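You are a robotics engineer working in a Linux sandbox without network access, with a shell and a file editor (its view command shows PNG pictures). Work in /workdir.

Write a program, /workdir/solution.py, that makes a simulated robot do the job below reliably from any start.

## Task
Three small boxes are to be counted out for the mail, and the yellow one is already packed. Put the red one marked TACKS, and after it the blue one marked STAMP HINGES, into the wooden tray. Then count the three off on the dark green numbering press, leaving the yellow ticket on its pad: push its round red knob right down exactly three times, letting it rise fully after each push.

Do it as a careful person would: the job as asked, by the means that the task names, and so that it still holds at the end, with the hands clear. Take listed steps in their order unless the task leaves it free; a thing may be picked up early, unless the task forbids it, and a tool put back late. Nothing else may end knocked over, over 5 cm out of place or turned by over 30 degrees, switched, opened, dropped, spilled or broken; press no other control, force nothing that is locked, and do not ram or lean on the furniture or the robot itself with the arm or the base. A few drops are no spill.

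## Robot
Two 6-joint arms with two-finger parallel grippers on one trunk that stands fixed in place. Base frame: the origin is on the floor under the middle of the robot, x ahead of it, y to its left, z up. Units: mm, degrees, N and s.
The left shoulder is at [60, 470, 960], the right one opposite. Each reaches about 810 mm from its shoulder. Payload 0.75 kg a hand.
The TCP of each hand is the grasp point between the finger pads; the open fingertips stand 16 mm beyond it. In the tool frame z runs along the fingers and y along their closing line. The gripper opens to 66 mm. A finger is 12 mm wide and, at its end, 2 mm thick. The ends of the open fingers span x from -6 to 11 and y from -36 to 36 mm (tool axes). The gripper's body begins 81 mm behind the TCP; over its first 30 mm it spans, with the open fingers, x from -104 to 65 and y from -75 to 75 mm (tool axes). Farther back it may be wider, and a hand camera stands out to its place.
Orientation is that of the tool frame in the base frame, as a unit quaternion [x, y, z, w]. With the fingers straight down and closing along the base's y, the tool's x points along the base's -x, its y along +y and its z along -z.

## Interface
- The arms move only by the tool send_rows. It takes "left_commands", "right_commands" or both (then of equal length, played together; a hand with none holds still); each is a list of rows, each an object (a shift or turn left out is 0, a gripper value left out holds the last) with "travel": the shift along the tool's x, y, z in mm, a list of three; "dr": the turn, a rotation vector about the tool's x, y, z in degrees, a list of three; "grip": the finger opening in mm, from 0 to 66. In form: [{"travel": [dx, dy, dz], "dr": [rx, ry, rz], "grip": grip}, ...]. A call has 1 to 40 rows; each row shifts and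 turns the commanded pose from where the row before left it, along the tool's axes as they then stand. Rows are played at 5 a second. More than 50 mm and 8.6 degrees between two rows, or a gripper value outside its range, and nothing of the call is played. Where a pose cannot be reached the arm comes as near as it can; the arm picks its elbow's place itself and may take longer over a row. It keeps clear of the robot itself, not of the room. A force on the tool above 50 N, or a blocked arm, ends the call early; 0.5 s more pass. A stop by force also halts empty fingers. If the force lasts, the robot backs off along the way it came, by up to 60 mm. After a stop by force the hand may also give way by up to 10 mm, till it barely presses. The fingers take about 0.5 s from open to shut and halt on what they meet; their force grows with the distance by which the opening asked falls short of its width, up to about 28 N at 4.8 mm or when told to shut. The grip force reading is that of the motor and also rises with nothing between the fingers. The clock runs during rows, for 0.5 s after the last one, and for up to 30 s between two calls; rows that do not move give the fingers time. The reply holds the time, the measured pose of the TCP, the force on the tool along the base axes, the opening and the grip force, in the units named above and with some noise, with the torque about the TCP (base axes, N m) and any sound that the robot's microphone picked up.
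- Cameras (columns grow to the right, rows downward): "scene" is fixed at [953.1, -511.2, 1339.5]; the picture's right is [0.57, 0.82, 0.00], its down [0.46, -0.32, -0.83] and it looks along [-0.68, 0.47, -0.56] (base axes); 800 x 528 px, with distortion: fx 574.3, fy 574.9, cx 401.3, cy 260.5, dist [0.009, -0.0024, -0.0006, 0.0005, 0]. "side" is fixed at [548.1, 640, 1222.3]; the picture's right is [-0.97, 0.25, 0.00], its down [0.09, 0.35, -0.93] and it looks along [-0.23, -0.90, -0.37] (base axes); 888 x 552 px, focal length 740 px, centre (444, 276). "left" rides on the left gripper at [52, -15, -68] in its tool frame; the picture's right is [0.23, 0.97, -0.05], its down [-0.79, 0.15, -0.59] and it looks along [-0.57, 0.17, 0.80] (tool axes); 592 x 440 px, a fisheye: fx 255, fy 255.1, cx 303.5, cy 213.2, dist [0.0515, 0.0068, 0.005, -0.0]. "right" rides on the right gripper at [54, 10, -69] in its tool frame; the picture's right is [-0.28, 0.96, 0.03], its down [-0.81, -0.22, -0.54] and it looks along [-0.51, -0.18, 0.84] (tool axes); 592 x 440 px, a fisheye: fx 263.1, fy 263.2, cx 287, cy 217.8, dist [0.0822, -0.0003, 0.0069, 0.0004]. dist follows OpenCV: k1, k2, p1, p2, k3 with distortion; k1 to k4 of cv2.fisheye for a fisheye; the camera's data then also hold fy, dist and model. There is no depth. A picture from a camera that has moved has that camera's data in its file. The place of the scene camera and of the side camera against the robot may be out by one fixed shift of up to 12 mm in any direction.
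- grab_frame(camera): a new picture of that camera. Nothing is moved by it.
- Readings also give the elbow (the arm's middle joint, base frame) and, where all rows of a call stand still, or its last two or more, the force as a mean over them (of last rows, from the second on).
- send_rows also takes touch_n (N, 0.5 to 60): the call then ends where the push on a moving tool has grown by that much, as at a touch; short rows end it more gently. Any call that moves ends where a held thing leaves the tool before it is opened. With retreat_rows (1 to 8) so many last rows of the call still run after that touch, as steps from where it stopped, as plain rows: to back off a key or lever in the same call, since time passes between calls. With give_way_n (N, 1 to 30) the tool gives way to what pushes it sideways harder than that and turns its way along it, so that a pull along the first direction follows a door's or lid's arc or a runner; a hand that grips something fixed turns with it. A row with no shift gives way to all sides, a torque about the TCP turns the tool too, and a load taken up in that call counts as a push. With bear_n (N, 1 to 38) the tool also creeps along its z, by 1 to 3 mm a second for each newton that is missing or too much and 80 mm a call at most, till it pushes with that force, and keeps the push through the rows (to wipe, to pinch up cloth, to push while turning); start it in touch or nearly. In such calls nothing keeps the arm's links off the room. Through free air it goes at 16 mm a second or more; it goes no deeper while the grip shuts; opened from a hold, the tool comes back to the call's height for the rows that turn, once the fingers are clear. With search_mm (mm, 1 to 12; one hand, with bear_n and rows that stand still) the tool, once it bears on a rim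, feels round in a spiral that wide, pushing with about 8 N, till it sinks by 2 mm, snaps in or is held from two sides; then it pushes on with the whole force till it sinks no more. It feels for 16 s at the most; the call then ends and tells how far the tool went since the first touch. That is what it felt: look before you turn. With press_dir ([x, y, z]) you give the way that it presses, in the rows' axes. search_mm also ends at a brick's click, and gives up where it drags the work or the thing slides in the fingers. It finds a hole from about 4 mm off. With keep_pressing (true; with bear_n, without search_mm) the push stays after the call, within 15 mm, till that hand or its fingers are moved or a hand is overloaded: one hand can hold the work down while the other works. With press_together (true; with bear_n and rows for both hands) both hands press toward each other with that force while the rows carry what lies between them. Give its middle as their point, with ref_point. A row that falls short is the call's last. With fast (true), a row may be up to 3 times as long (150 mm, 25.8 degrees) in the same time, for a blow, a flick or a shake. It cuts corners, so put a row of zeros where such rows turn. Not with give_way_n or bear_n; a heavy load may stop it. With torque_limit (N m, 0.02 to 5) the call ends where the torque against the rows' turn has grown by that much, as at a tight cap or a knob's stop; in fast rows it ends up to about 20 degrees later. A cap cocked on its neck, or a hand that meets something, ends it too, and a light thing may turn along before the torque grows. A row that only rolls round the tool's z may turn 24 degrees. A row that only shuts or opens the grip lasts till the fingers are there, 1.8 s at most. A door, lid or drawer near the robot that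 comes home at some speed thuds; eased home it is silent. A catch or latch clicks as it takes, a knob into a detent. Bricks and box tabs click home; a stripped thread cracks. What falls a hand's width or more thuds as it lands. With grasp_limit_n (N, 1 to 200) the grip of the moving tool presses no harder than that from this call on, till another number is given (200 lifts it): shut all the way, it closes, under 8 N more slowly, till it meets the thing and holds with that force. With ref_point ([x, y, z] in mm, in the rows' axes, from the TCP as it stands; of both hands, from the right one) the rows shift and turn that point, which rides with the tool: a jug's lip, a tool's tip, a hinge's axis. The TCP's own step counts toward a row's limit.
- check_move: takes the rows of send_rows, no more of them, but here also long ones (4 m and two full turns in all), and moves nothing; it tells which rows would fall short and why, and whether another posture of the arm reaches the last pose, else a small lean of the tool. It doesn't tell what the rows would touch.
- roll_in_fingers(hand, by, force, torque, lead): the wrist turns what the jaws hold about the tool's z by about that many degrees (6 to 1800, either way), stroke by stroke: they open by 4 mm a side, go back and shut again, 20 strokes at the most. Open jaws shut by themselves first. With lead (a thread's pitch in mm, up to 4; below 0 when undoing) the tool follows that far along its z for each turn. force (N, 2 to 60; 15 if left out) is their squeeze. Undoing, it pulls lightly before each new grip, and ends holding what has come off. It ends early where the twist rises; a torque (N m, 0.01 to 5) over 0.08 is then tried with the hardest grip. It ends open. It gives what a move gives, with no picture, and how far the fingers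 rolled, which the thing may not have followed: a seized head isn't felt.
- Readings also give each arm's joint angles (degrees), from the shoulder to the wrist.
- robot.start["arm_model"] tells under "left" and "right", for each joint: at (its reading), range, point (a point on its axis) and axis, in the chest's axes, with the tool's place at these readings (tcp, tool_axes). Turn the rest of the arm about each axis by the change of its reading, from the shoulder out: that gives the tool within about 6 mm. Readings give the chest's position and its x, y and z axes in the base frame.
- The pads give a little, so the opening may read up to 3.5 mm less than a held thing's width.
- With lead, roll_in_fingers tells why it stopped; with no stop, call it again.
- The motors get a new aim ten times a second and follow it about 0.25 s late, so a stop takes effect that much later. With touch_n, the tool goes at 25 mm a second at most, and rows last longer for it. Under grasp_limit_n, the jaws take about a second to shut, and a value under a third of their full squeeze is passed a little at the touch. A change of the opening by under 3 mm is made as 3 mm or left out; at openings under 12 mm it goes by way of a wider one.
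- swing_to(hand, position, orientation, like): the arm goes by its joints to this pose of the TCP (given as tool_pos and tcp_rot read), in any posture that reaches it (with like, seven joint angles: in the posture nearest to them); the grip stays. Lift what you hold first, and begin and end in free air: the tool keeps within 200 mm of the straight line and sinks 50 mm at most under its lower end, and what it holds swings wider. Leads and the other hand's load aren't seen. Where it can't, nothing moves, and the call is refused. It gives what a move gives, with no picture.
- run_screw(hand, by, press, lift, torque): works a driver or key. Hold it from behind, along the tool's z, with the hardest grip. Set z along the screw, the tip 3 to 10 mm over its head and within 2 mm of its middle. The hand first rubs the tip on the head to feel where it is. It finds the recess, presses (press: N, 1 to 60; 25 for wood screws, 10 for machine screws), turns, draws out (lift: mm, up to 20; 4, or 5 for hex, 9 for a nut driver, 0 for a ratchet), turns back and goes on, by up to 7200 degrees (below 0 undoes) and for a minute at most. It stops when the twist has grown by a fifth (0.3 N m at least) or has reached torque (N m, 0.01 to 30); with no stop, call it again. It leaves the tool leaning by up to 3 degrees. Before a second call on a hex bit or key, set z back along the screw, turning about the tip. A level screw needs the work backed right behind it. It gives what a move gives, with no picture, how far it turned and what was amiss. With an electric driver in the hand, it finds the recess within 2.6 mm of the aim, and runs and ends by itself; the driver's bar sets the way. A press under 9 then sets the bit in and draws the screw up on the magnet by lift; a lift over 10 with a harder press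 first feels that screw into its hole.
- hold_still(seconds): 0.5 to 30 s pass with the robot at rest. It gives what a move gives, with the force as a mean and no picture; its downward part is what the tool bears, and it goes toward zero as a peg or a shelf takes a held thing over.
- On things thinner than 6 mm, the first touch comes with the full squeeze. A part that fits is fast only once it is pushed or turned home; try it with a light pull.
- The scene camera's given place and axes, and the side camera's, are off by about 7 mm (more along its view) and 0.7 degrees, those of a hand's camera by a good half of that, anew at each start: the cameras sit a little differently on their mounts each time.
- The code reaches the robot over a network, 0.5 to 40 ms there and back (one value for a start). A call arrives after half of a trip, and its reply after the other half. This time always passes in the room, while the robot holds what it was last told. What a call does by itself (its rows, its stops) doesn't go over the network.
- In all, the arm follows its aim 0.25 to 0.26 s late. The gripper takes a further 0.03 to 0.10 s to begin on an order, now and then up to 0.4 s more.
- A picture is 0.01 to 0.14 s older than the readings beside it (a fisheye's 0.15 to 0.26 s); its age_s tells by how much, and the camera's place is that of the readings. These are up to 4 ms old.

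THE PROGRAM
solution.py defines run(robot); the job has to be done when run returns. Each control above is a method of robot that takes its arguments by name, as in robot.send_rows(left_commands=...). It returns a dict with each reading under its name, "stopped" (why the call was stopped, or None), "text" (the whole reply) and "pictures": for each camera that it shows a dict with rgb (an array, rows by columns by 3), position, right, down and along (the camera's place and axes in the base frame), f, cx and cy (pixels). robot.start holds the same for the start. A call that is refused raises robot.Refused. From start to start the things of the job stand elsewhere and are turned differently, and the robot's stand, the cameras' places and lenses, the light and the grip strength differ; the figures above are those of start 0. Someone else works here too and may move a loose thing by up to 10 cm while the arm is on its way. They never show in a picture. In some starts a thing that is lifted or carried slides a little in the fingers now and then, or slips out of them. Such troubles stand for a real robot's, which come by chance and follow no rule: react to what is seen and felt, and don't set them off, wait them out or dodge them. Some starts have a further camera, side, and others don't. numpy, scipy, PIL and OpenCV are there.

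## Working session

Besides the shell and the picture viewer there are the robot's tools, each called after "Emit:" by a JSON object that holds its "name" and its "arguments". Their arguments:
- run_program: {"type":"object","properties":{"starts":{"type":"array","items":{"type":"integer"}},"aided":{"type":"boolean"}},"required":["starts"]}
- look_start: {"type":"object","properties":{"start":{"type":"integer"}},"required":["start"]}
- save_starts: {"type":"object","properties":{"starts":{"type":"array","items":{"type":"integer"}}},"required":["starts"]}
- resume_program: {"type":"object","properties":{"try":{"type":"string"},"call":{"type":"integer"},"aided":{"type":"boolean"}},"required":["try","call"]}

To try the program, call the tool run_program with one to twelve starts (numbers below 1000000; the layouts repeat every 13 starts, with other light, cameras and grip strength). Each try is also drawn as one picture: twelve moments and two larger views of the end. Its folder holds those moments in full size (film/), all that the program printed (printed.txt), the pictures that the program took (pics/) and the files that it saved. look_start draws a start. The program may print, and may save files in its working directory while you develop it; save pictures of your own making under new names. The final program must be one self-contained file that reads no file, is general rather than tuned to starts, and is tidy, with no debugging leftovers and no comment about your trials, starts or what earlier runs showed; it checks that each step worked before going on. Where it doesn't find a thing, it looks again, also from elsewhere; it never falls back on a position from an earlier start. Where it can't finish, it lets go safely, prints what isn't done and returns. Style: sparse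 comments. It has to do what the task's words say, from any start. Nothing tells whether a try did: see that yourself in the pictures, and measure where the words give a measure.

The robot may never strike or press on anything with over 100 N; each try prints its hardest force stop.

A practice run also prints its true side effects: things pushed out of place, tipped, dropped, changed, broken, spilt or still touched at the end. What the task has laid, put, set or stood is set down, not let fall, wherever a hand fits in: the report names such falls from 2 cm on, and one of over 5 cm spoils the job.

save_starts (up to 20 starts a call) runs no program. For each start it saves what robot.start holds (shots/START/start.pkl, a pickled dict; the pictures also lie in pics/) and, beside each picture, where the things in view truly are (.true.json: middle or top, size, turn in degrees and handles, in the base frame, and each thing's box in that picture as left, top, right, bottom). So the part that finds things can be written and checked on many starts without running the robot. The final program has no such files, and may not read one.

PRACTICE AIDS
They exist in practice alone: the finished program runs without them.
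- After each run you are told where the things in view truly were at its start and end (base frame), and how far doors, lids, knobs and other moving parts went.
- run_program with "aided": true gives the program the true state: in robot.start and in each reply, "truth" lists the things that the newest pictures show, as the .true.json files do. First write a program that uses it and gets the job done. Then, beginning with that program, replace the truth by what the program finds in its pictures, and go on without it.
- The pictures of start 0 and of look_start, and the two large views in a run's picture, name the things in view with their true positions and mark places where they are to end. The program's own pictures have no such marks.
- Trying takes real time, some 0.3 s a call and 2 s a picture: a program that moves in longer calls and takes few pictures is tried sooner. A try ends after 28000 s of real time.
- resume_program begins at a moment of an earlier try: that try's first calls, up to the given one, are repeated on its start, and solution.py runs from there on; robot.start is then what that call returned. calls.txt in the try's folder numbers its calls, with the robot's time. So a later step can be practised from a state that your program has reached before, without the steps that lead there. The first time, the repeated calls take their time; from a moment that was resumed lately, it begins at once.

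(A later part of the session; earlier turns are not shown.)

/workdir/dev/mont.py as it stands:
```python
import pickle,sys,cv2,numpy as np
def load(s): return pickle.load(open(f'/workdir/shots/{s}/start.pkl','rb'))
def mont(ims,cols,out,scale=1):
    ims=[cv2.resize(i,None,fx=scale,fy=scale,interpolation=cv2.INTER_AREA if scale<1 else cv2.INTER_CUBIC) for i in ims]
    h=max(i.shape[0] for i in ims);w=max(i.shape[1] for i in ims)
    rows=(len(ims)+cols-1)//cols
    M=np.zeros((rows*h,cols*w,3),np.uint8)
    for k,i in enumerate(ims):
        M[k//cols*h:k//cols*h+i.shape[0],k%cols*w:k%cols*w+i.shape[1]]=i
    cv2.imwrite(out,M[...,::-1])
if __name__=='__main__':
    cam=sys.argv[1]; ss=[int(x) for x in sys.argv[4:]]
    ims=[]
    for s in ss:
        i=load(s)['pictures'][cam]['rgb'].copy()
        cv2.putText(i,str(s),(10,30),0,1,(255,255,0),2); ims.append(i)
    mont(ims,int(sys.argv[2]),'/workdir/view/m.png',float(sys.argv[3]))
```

View /workdir/view/m1.png

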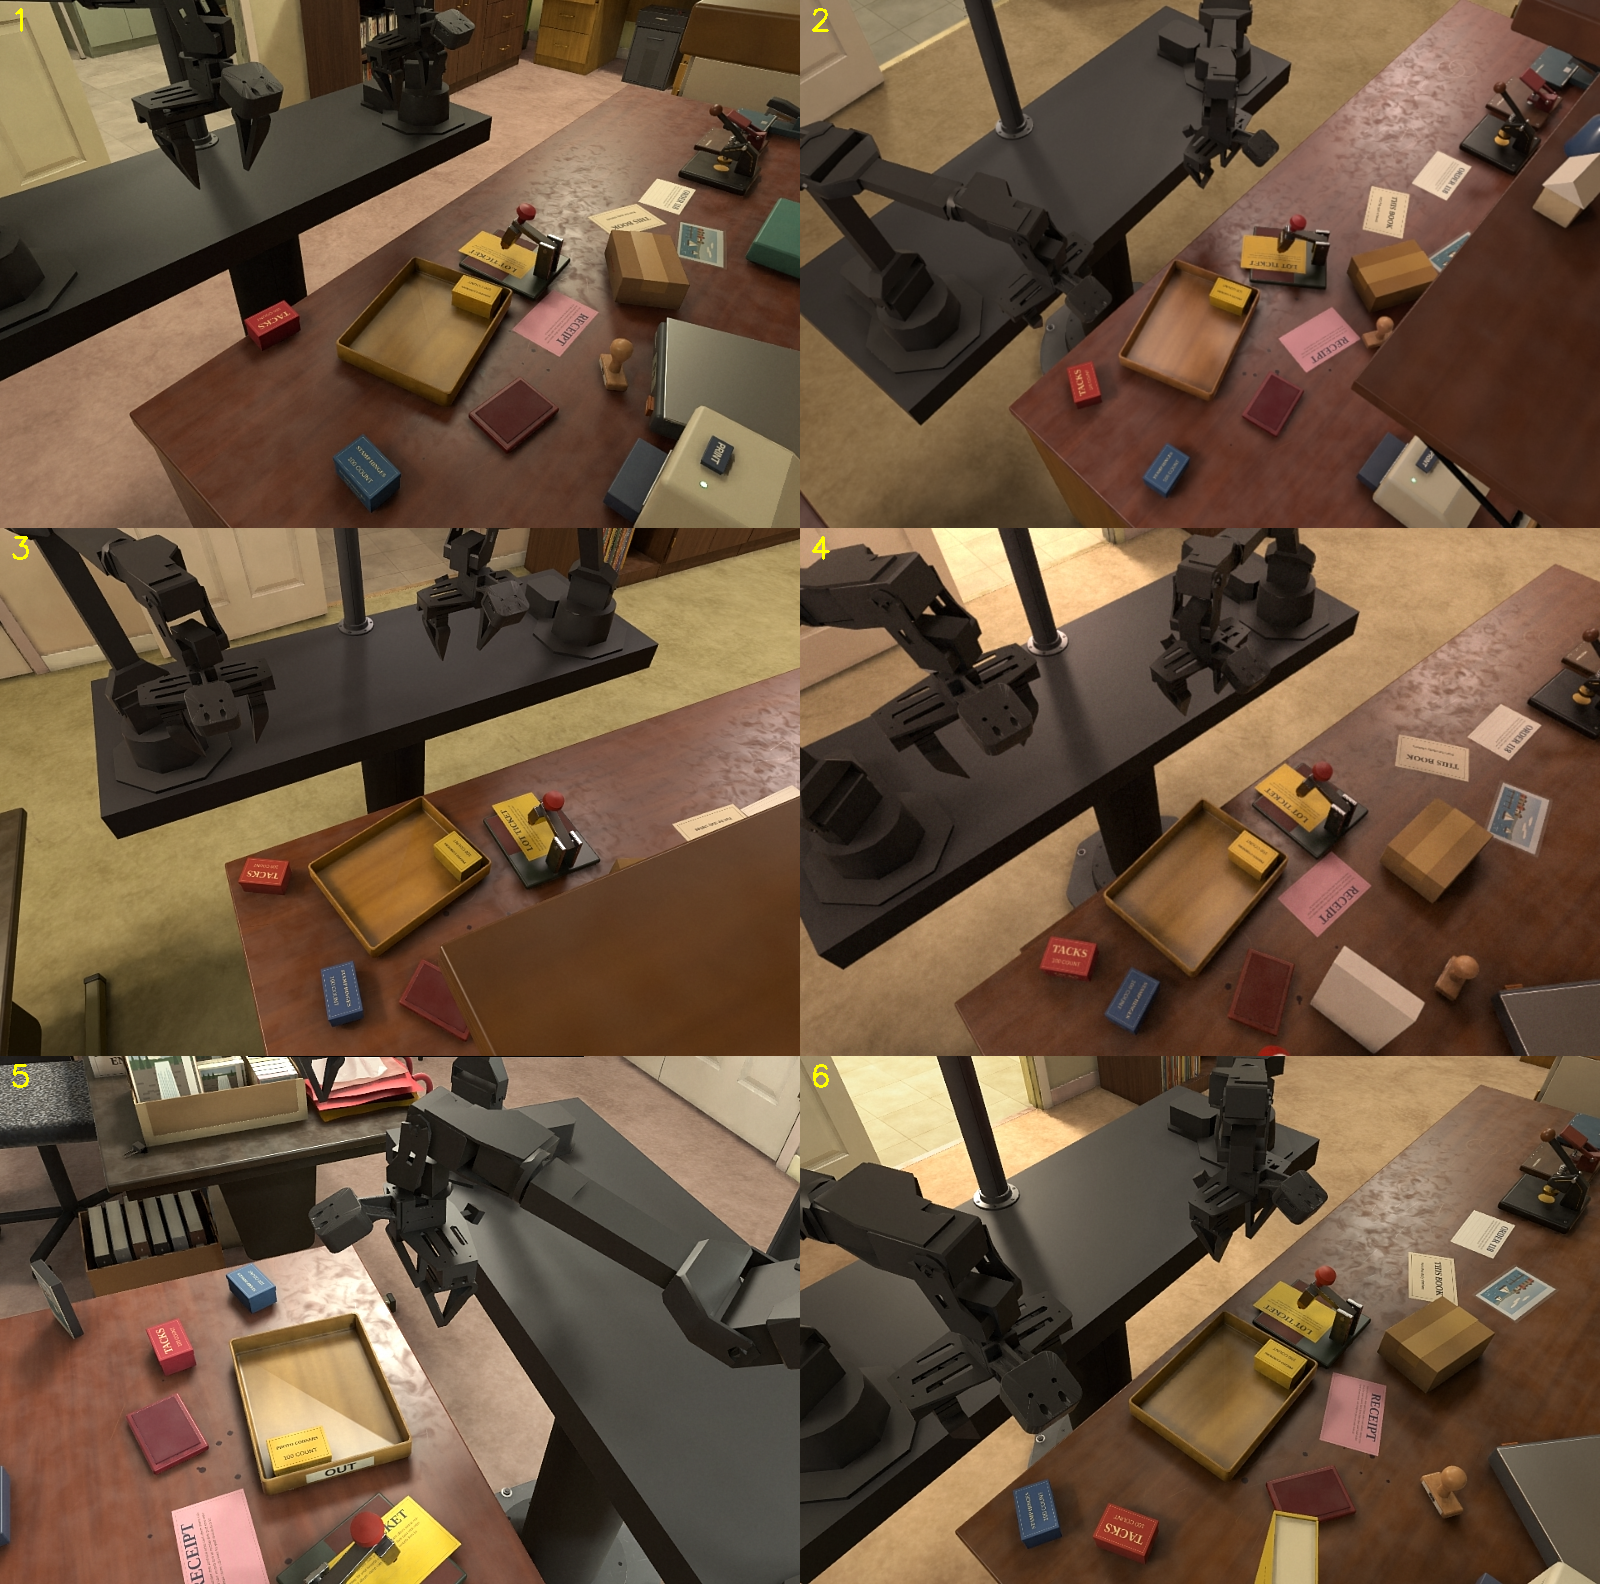

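View /workdir/view/m2.png

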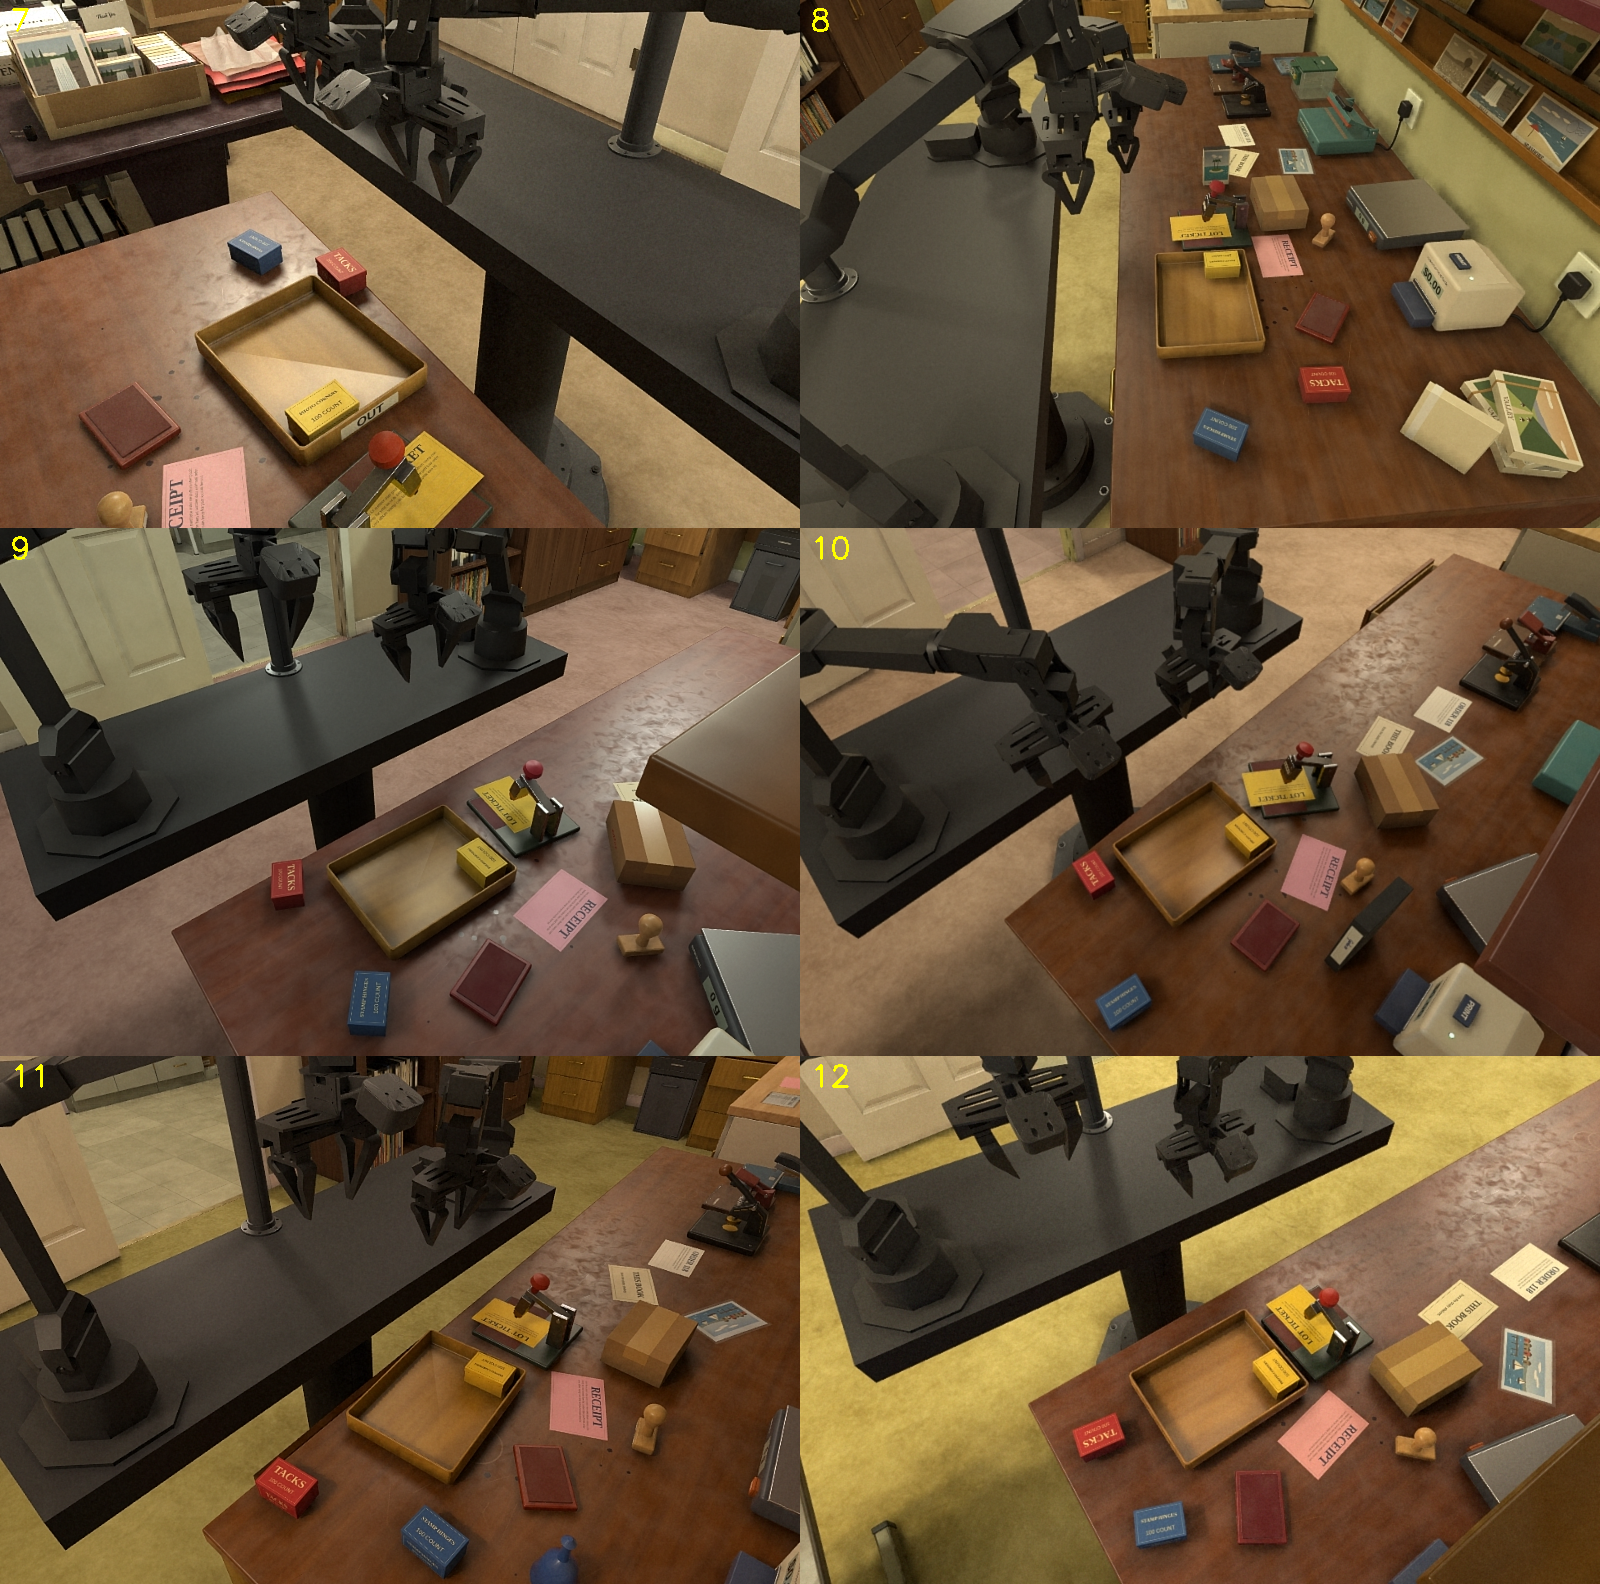

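```bash
cd /workdir; python3 dev/mont.py right 3 1 1 2 3 5 6 7 ; cp view/m.png view/m1.png; python3 dev/mont.py left 3 1 1 2 3 5 6 7; cp view/m.png view/m2.png
```

```text
(no output)
```

View /workdir/view/m1.png

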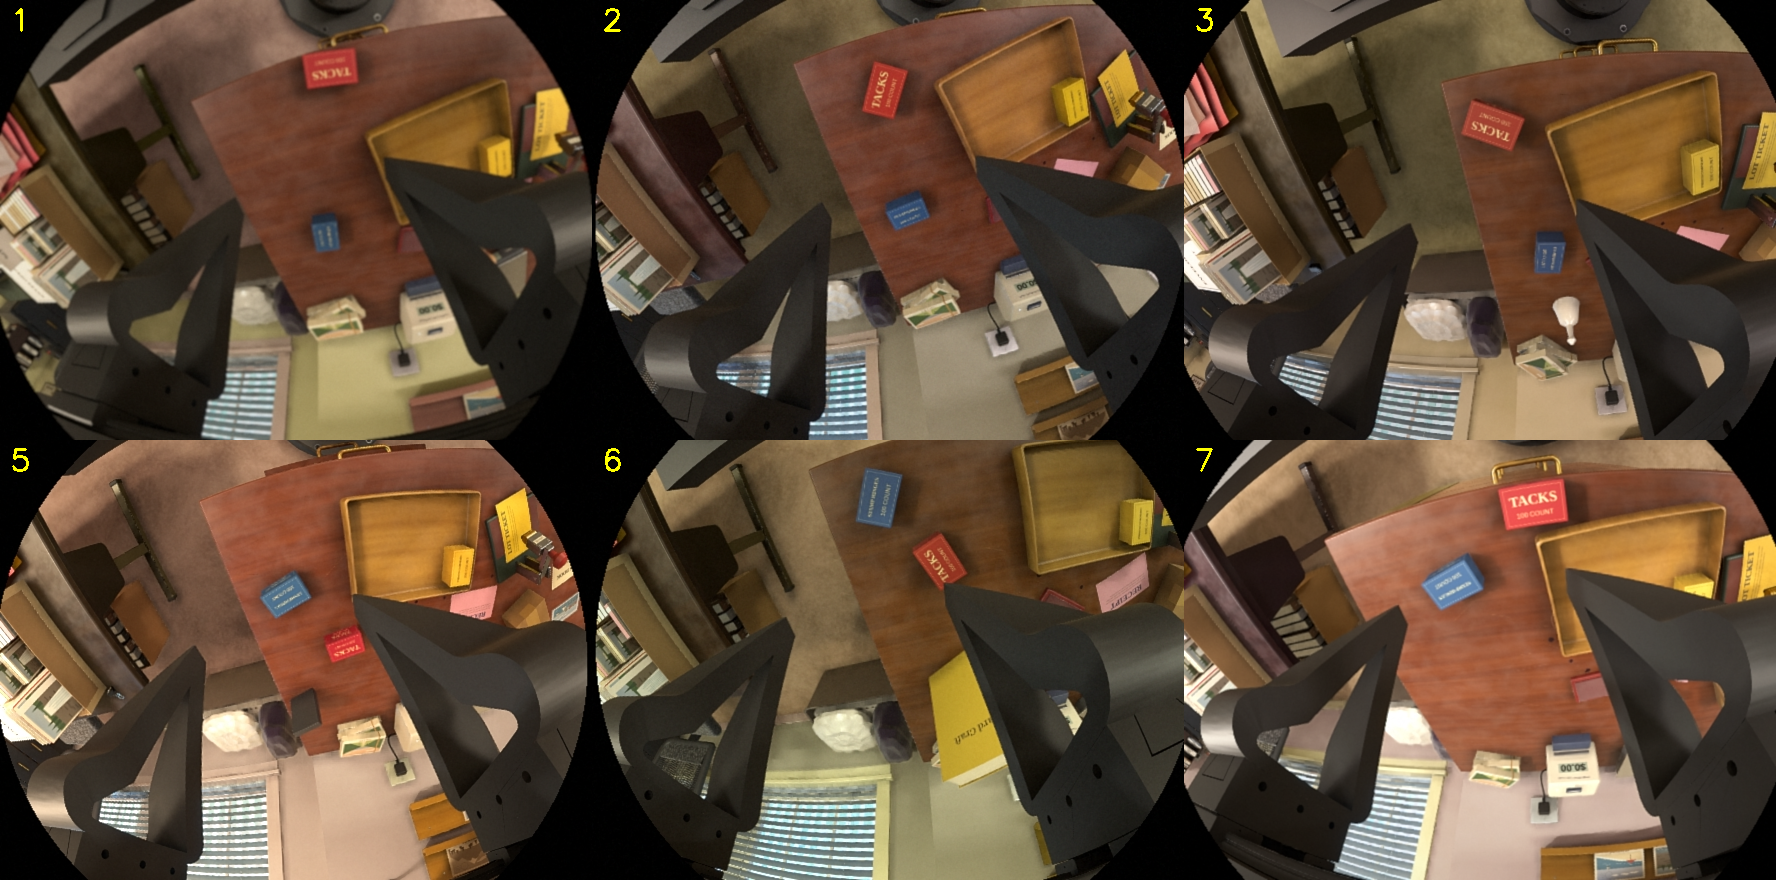

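View /workdir/view/m2.png

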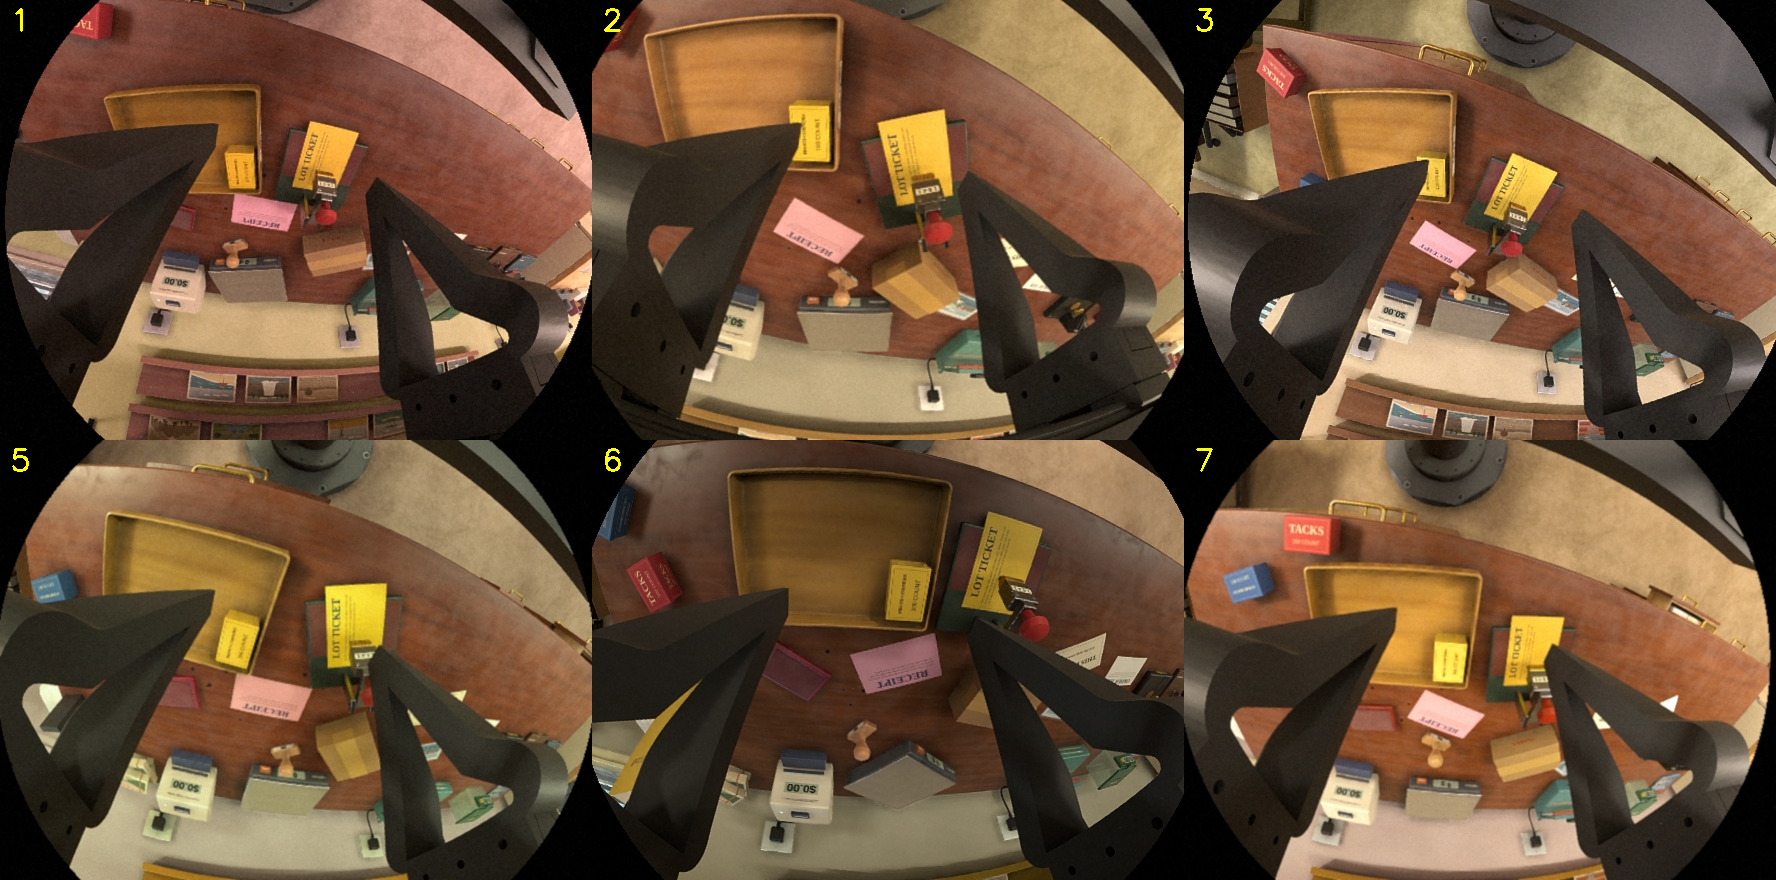

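```bash
cd /workdir; cat > solution.py <<'E'
import numpy as np, pickle, time
from scipy.spatial.transform import Rotation as Rot
LOG=[]
def down(yaw,pitch=0):
    return (Rot.from_euler('z',yaw,degrees=True)*Rot.from_euler('y',180+pitch,degrees=True))
def run(robot):
    st={'r':robot.start}
    print(robot.start['truth'])
    def pose(h):
        r=st['r']; return np.array(r[h+'_tool_pos']),Rot.from_quat(r[h+'_tcp_rot'])
    cmd={h:pose(h) for h in('left','right')}
    def show(h,tag):
        r=st['r']; p,R=pose(h)
        print(tag,'t',r['time_s'],'pos',p,'err',(p-cmd[h][0]).round(1),'rerr',np.degrees((R*cmd[h][1].inv()).as_rotvec()).round(1),'F',r[h+'_force'],'g',r[h+'_grip_width'],r['stopped'],list(r.get('pictures',{})))
    def move(h,p,R,grip=None,step=35,still=1,**k):
        p0,R0=cmd[h]; p=np.array(p,float)
        rv=(R0.inv()*R).as_rotvec()
        n=int(max(1,np.ceil(np.linalg.norm(p-p0)/step),np.ceil(np.degrees(np.linalg.norm(rv))/8)))
        rows=[]
        for i in range(n):
            Ri=R0*Rot.from_rotvec(rv*i/n)
            row={'travel':Ri.inv().apply((p-p0)/n).tolist(),'dr':np.degrees(rv/n).tolist()}
            if grip is not None: row['grip']=grip
            rows.append(row)
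        rows+=[{'travel':[0,0,0]}]*still
        t=time.time()
        st['r']=robot.send_rows(**{h+'_commands':rows},**k); cmd[h]=(p,R)
        show(h,'move %.1fs'%(time.time()-t))
    def snap(h,tag):
        t=time.time()
        r=robot.grab_frame(camera=h)
        pic=dict(r['pictures'][h])
        LOG.append({'tag':tag,'cam':h,'pic':pic,'read':{k:v for k,v in r.items() if k!='pictures'},'last':{k:v for k,v in st['r'].items() if k!='pictures'}})
        if len(LOG)==1: print(r.keys(),r['text'],time.time()-t)
    T=robot.start['truth']
    T=T['things'] if isinstance(T,dict) else T
    boxes=sorted([t for t in T if t['name']=='supply box'],key=lambda t:t['centre'][1])[:2]
    knob=[t for t in T if 'knob' in t['name']][0]
    h='right'
    for i in range(3): move(h,*cmd[h])
    print(st['r']['text'])
    for b in boxes:
        c=np.array(b['centre']); yaw=(b['yaw']+80)%180-80
        for dz in (250,150,90,55):
            move(h,c+[0,0,dz],down(yaw)); snap(h,f'box{dz}')
        move(h,c+[0,0,250],down(yaw))
    tr=[t for t in T if 'tray' in t['name'] and 'top' in t][0]
    move(h,np.array(tr['top'])+[0,-50,250],down(0,20)); snap(h,'tray')
    move(h,np.array(tr['top'])+[0,-50,150],down(0,0)); snap(h,'tray')
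    move(h,[350,-400,1050],down(0))
    h='left'
    k=np.array(knob['handles'][0]); d=np.array(knob['pivot'])-k; yaw=np.degrees(np.arctan2(d[1],d[0]))
    for dz in (150,90,50):
        move(h,k+[0,0,dz],down(yaw)); snap(h,f'knob{dz}')
    move(h,k+[0,0,50],down(yaw),grip=0,still=4); snap(h,'knobshut'); snap('scene','knobshut'); snap('side','knobshut')
    move(h,k+[0,0,80],down(yaw),grip=66)
    move(h,k+[-20,110,80],down(yaw-90))
    move(h,k+[-20,110,-40],down(yaw-90,-15)); snap(h,'knobside')
    move(h,k+[-20,110,150],down(yaw-90))
    pickle.dump(LOG,open('log.pkl','wb'))
E
```

```text
(no output)
```

Emit:
{"name": "run_program", "arguments": {"starts": [0], "aided": true}}

```text
start 0: the program ran to its end; ended at 40 s after 41 calls; force stops 0; side effects: none; picture: runs/002_start0/film.png
truly, at the start (base frame, mm): supply box middle [392.0, -358.0, 744.0], turned -36.0 degrees; outgoing mail tray top [468.0, -169.0, 730.0], turned 173.0 degrees; supply box middle [540.0, -369.0, 744.0], turned 80.0 degrees; numbering press knob middle [505.0, 105.0, 801.0], turned to -0.0 degrees (shut 0.0, open 18.0); lot ticket middle [476.0, 102.0, 739.0], turned -174.0 degrees; numbering press middle [509.0, 105.0, 769.0], turned -84.0 degrees; supply box middle [525.0, -80.0, 748.0], turned 173.0 degrees; outgoing mail tray middle [468.0, -169.0, 744.0], turned 173.0 degrees
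truly, at the end (base frame, mm): supply box middle [392.0, -358.0, 744.0], turned -36.0 degrees; outgoing mail tray top [468.0, -169.0, 730.0], turned 173.0 degrees; supply box middle [540.0, -369.0, 744.0], turned 80.0 degrees; numbering press knob middle [505.0, 105.0, 801.0], turned to -0.0 degrees (shut 0.0, open 18.0); lot ticket middle [476.0, 102.0, 739.0], turned -174.0 degrees; numbering press middle [509.0, 105.0, 769.0], turned -84.0 degrees; small parcel middle [676.0, 231.0, 756.0], turned -69.0 degrees; bookplate card middle [595.0, 392.0, 727.0], turned -114.0 degrees; supply box middle [525.0, -80.0, 748.0], turned 173.0 degrees; outgoing mail tray middle [468.0, -169.0, 744.0], turned 173.0 degrees; void stamp middle [749.0, 88.0, 765.0], turned -134.0 degrees; receipt card middle [694.0, 14.0, 727.0], turned -54.0 degrees
truly, parts that move: numbering press knob turns from 0 (shut) to 18 (open) degrees: -0 at the start, -0 to -0 on the way, -0 at the end; desk right top drawer slides from 0 (shut) to 360 (open) mm: 0 at the start, 0 to 0 on the way, 0 at the end; postal scale tare key slides from 0 (shut) to 3 (open) mm: -0 at the start, -0 to -0 on the way, -0 at the end
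'stopped', 'text', 'taken', 'truth', 'pictures']) taken 1.2745990753173828
move 1.4s t 7.0 pos [ 540.1 -367.   897.7] err [0.1 2.  3.7] rerr [ 0.1 -0.2  0. ] F [2.0, -0.1, 5.9] g 65.9 None []
move 1.2s t 8.1 pos [ 541.8 -366.4  838. ] err [1.8 2.6 4. ] rerr [ 0.1 -0.2  0. ] F [3.3, 1.0, 6.5] g 65.9 None []
move 1.0s t 9.1 pos [ 542.  -366.4  801.6] err [2.  2.6 2.6] rerr [ 0.1 -0.2  0. ] F [2.0, 1.5, 5.4] g 65.9 None []
move 2.2s t 11.1 pos [ 540.1 -367.1  974.6] err [  0.1   1.9 -19.4] rerr [-0.3  2.3  0. ] F [-0.6, -0.1, -8.1] g 65.9 None []
move 4.6s t 14.8 pos [ 394.  -358.1  987.3] err [ 2.  -0.1 -6.7] rerr [-0.1  1.6  0.1] F [14.9, 3.6, 2.9] g 65.9 None []
move 1.5s t 16.1 pos [ 394.5 -356.9  900. ] err [2.5 1.1 6. ] rerr [ 0.4 -0.1  0.1] F [1.7, 0.1, 6.7] g 65.9 None []
move 1.3s t 17.3 pos [ 394.9 -356.7  838.3] err [2.9 1.3 4.3] rerr [ 0.3 -0.2 -0. ] F [1.8, 1.0, 6.1] g 65.9 None []
move 1.1s t 18.3 pos [ 394.8 -356.1  804.9] err [2.8 1.9 5.9] rerr [ 0.3 -0.2  0.1] F [2.1, -0.3, 6.5] g 65.9 None []
move 2.3s t 20.2 pos [ 390.8 -357.3  981.9] err [ -1.2   0.7 -12.1] rerr [-0.4  1.8  0.2] F [1.0, 0.3, -8.7] g 65.9 None []
move 2.3s t 22.3 pos [ 470.4 -221.   978.9] err [ 2.4 -2.  -1.1] rerr [-0.  -0.1 -0.2] F [-22.7, -12.3, -6.1] g 65.9 None []
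move 1.5s t 23.6 pos [ 465.2 -221.   863.2] err [ -2.8  -2.  -16.8] rerr [-0.8  1.9  0.1] F [17.7, 9.4, -2.7] g 65.9 None []
move 2.5s t 26.0 pos [ 354.2 -397.8 1045.6] err [ 4.2  2.2 -4.4] rerr [0.1 0.8 0.1] F [10.5, 4.7, 0.6] g 65.9 None []
move 1.9s t 27.8 pos [ 430.9   80.9 1039.9] err [-86.1 -25.1  27.9] rerr [-0.3  0.1 -2.2] F [-10.6, 9.5, -3.8] g 65.9 None []
move 1.3s t 29.0 pos [431.8  80.3 959.5] err [-85.2 -25.7   7.5] rerr [ 1.1  1.8 -2.2] F [25.7, -27.2, 6.6] g 65.9 None []
move 1.2s t 30.2 pos [431.7  81.2 922.6] err [-85.3 -24.8  10.6] rerr [ 1.   1.7 -2.1] F [21.8, -22.5, 3.2] g 65.9 None []
move 1.8s t 32.2 pos [431.1  81.4 919.8] err [-85.9 -24.6   7.8] rerr [ 1.   1.7 -2.1] F [24.0, -24.0, 2.0] g 0.0 None []
move 1.0s t 33.2 pos [430.8  81.7 947.2] err [-86.2 -24.3   5.2] rerr [ 1.3  1.9 -2.1] F [-3.7, 4.9, -9.5] g 65.9 None []
move 3.4s t 36.3 pos [415.3 188.5 954.5] err [-81.7 -27.5  12.5] rerr [ 0.5  1.6 -2. ] F [18.1, -14.2, 1.4] g 65.9 None []
move 1.7s t 37.9 pos [416.6 187.6 854.5] err [-80.4 -28.4  32.5] rerr [-0.6 -0.3 -2.2] F [2.3, -2.2, 7.1] g 65.9 None []
move 2.1s t 39.8 pos [ 413.6  191.8 1026.4] err [-83.4 -24.2  14.4] rerr [ 0.3  1.3 -1.9] F [-6.8, 6.1, -9.5] g 65.9 None []
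```

```bash
cd /workdir; ls runs/002_start0 runs/002_start0/pics; cut -c1-400 runs/002_start0/printed.txt | head -30; cat runs/002_start0/calls.txt | cut -c1-200 | sed -n 24,32p
```

```text
runs/002_start0:
calls.txt
film
film.png
log.pkl
pics
printed.txt
solution.py

runs/002_start0/pics:
000_left.json
000_left.png
000_right.json
000_right.png
000_scene.json
000_scene.png
000_side.json
000_side.png
006_right.json
006_right.png
008_right.json
008_right.png
010_right.json
010_right.png
012_right.json
012_right.png
016_right.json
016_right.png
019_right.json
019_right.png
021_right.json
021_right.png
023_right.json
023_right.png
027_right.json
027_right.png
029_right.json
029_right.png
033_left.json
033_left.png
035_left.json
035_left.png
037_left.json
037_left.png
039_left.json
039_left.png
040_scene.json
040_scene.png
041_side.json
041_side.png
046_left.json
046_left.png
[{'name': 'supply box', 'centre': [392.0, -358.0, 744.0], 'size': [75.0, 50.0, 35.0], 'yaw': -36.0, 'tilt': 0, 'foot_top_z': [726.0, 761.0]}, {'name': 'outgoing mail tray', 'top': [468.0, -169.0, 730.0], 'size': [188.0, 248.0], 'yaw': 173.0}, {'name': 'supply box', 'centre': [540.0, -369.0, 744.0], 'size': [75.0, 50.0, 35.0], 'yaw': 80.0, 'tilt': 0, 'foot_top_z': [726.0, 761.0]}, {'name': 'numberi
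move 1.0s t 1.0 pos [ 294.  -360.7 1140.9] err [ 0.1 -0.1  0. ] rerr [0. 0. 0.] F [-0.8, -0.3, -3.0] g 65.9 None []
move 1.0s t 1.9 pos [ 294.  -360.7 1140.9] err [ 0.1 -0.1  0. ] rerr [0. 0. 0.] F [-0.7, -0.4, -2.9] g 65.9 None []
move 0.9s t 2.9 pos [ 294.  -360.7 1140.9] err [ 0.1 -0.1  0. ] rerr [0. 0. 0.] F [-0.7, -0.4, -2.5] g 65.9 None []
time_s: 2.9
left_tool_pos: [288.2, 33.8, 1077.8]
left_tcp_rot: [0.0, 1.0, 0.009, -0.004]
left_force: [-13.7, 23.2, -15.8]
left_mean force: [-12.65, 23.66, -15.56]
left_moment: [-0.41, -0.19, 0.0]
left_grip_width: 65.9
left_grasp_force: 0.0
left_joint angles: [62.4, 32.7, 0.0, 38.3, 0.0, 110.0, 62.3]
left_elbow: [157.9, 281.9, 1179.8]
right_tool_pos: [294.0, -360.7, 1140.9]
right_tcp_rot: [-0.001, 1.0, -0.001, -0.003]
right_force: [-0.7, -0.4, -2.5]
right_mean force: [-1.29, -0.61, -2.6]
right_moment: [0.2, -0.25, 0.04]
right_grip_width: 65.9
right_grasp_force: 0.1
right_joint angles: [24.9, -16.9, 0.0, 92.2, 0.1, 105.1, 24.8]
right_elbow: [32.0, -483.0, 1264.0]
right joints allow a turn about the tool's z of: [150.0, -200.0]
chest position: [-0.0, 0.1, 960.0]
chest axes: [[1.0, 0.0, 0.0], [0.0, 1.0, 0.0], [0.0, 0.0, 1.0]]
move 2.9s t 5.6 pos [ 539.6 -367.1  994.6] err [-0.4  1.9  0.6] rerr [0.1 0.1 0. ] F [-20.9, -4.7, -6.3] g 65.9 None []
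dict_keys(['stopped', 'text', 'taken', 'truth', 'pictures']) taken 1.2745990753173828
move 1.4s t 7.0 pos [ 540.1 -367.   897.7] err [0.1 2.  3.7] rerr [ 0.1 -0.2  0. ] F [2.0, -0.1, 5.9] g 65.9 None []
move 1.2s t 8.1 pos [ 541.8 -366.4  838. ] err [1.8 2.6 4. ] rerr [ 0.1 -0.2  0. ] F [3.3, 1.0, 6.5] g 65.9 None []
24 23.6 s send_rows
25 23.7 s grab_frame
26 26.0 s send_rows
27 27.8 s send_rows
28 27.8 s grab_frame
29 29.0 s send_rows
30 29.1 s grab_frame
31 30.2 s send_rows
32 30.2 s grab_frame
```

View /workdir/runs/002_start0/film.png

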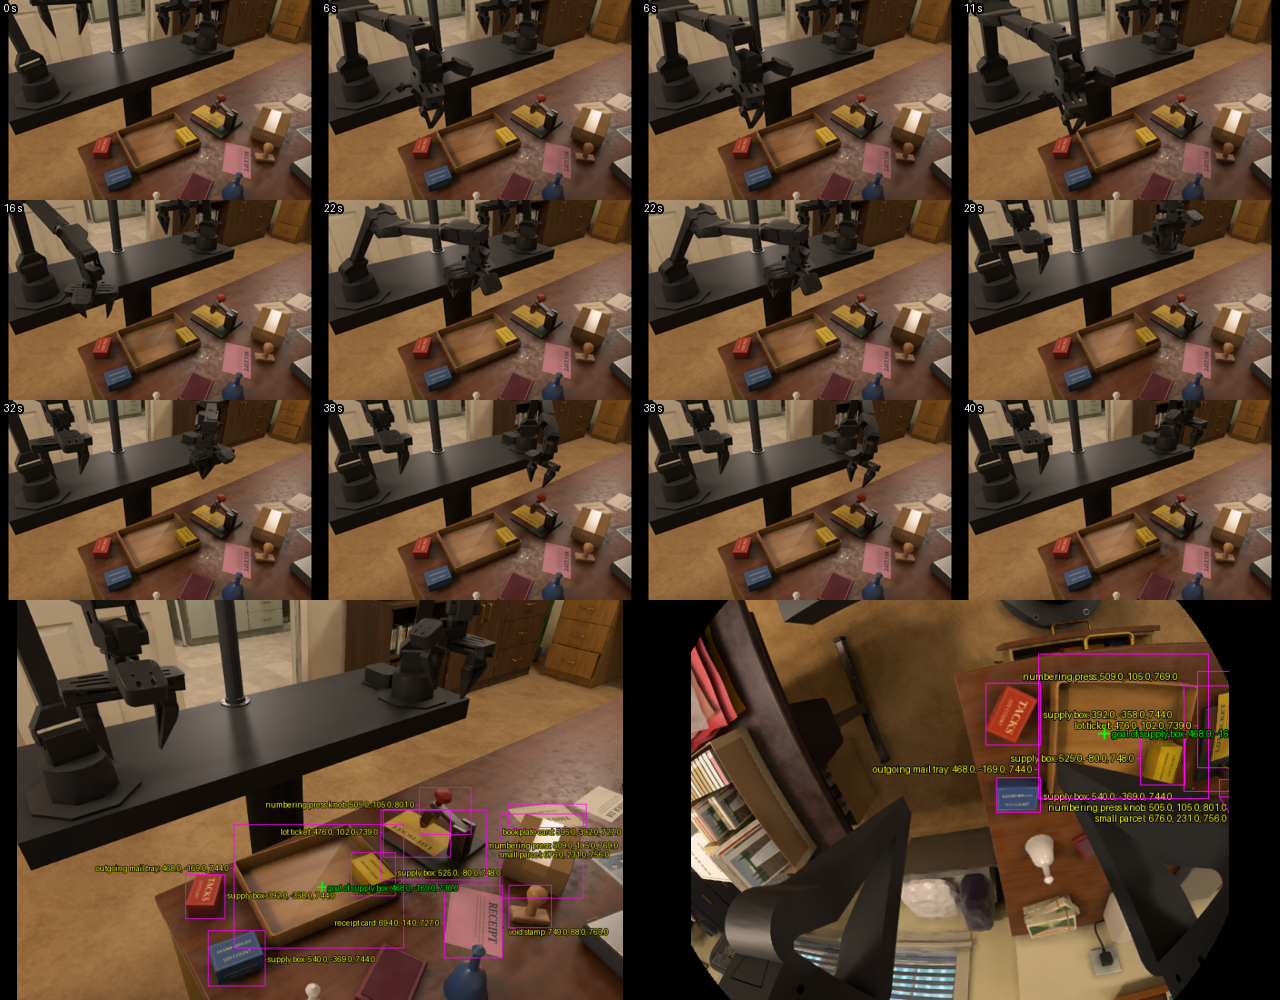

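```bash
cd /workdir; cat > dev/geo.py <<'E'
import numpy as np, cv2
from scipy.spatial.transform import Rotation as Rot
def camR(p): return np.array([p['right'],p['down'],p['along']],float).T
def proj(p,X):
    Y=(np.atleast_2d(X)-np.array(p['position']))@camR(p)
    fx=p['f'];fy=p.get('fy',fx);d=p.get('dist')
    if p.get('model')=='fisheye':
        r=np.hypot(Y[:,0],Y[:,1])+1e-9;t=np.arctan2(r,Y[:,2])
        td=t*(1+d[0]*t**2+d[1]*t**4+d[2]*t**6+d[3]*t**8)
        x=Y[:,0]/r*td;y=Y[:,1]/r*td
    else:
        x=Y[:,0]/Y[:,2];y=Y[:,1]/Y[:,2]
        if d is not None:
            r2=x*x+y*y;k=1+d[0]*r2+d[1]*r2**2+d[4]*r2**3
            x,y=x*k+2*d[2]*x*y+d[3]*(r2+2*x*x),y*k+d[2]*(r2+2*y*y)+2*d[3]*x*y
    return np.c_[fx*x+p['cx'],fy*y+p['cy']]
def drawbox(im,p,t,col=(0,255,0),s=1):
    c=np.array(t['centre']);h=np.array(t['size'])/2;R=Rot.from_euler('z',t['yaw'],degrees=True)
    for ax in range(3):
        o=[a for a in range(3) if a!=ax]
        for a in(-1,1):
            for b in(-1,1):
                P=np.zeros((10,3));P[:,ax]=np.linspace(-1,1,10);P[:,o[0]]=a;P[:,o[1]]=b
                u=proj(p,c+R.apply(P*h))*s
                cv2.polylines(im,[np.round(u*16).astype(np.int32)],False,col,1,cv2.LINE_AA,4)
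E
cat > dev/v1.py <<'E'
import pickle,sys
from geo import *; from mont import mont
L=pickle.load(open(sys.argv[1]+'/log.pkl','rb'))
ims=[]
for e in L:
    if e['cam'] in('scene','side'): continue
    im=e['pic']['rgb'].copy()
    for t in e['read'].get('truth',[]):
        if 'centre' in t and 'size' in t and t['name'] in('supply box','outgoing mail tray','lot ticket'): drawbox(im,e['pic'],t)
    cv2.putText(im,e['tag'],(10,30),0,.7,(255,255,0),2); ims.append(im)
sel=[int(x) for x in sys.argv[2:]] or range(len(ims))
mont([ims[i] for i in sel],3,'/workdir/view/m.png')
E
python3 dev/v1.py runs/002_start0 1 2 3 5 6 7 8 9 11 12 13 14
```

```text
(no output)
```

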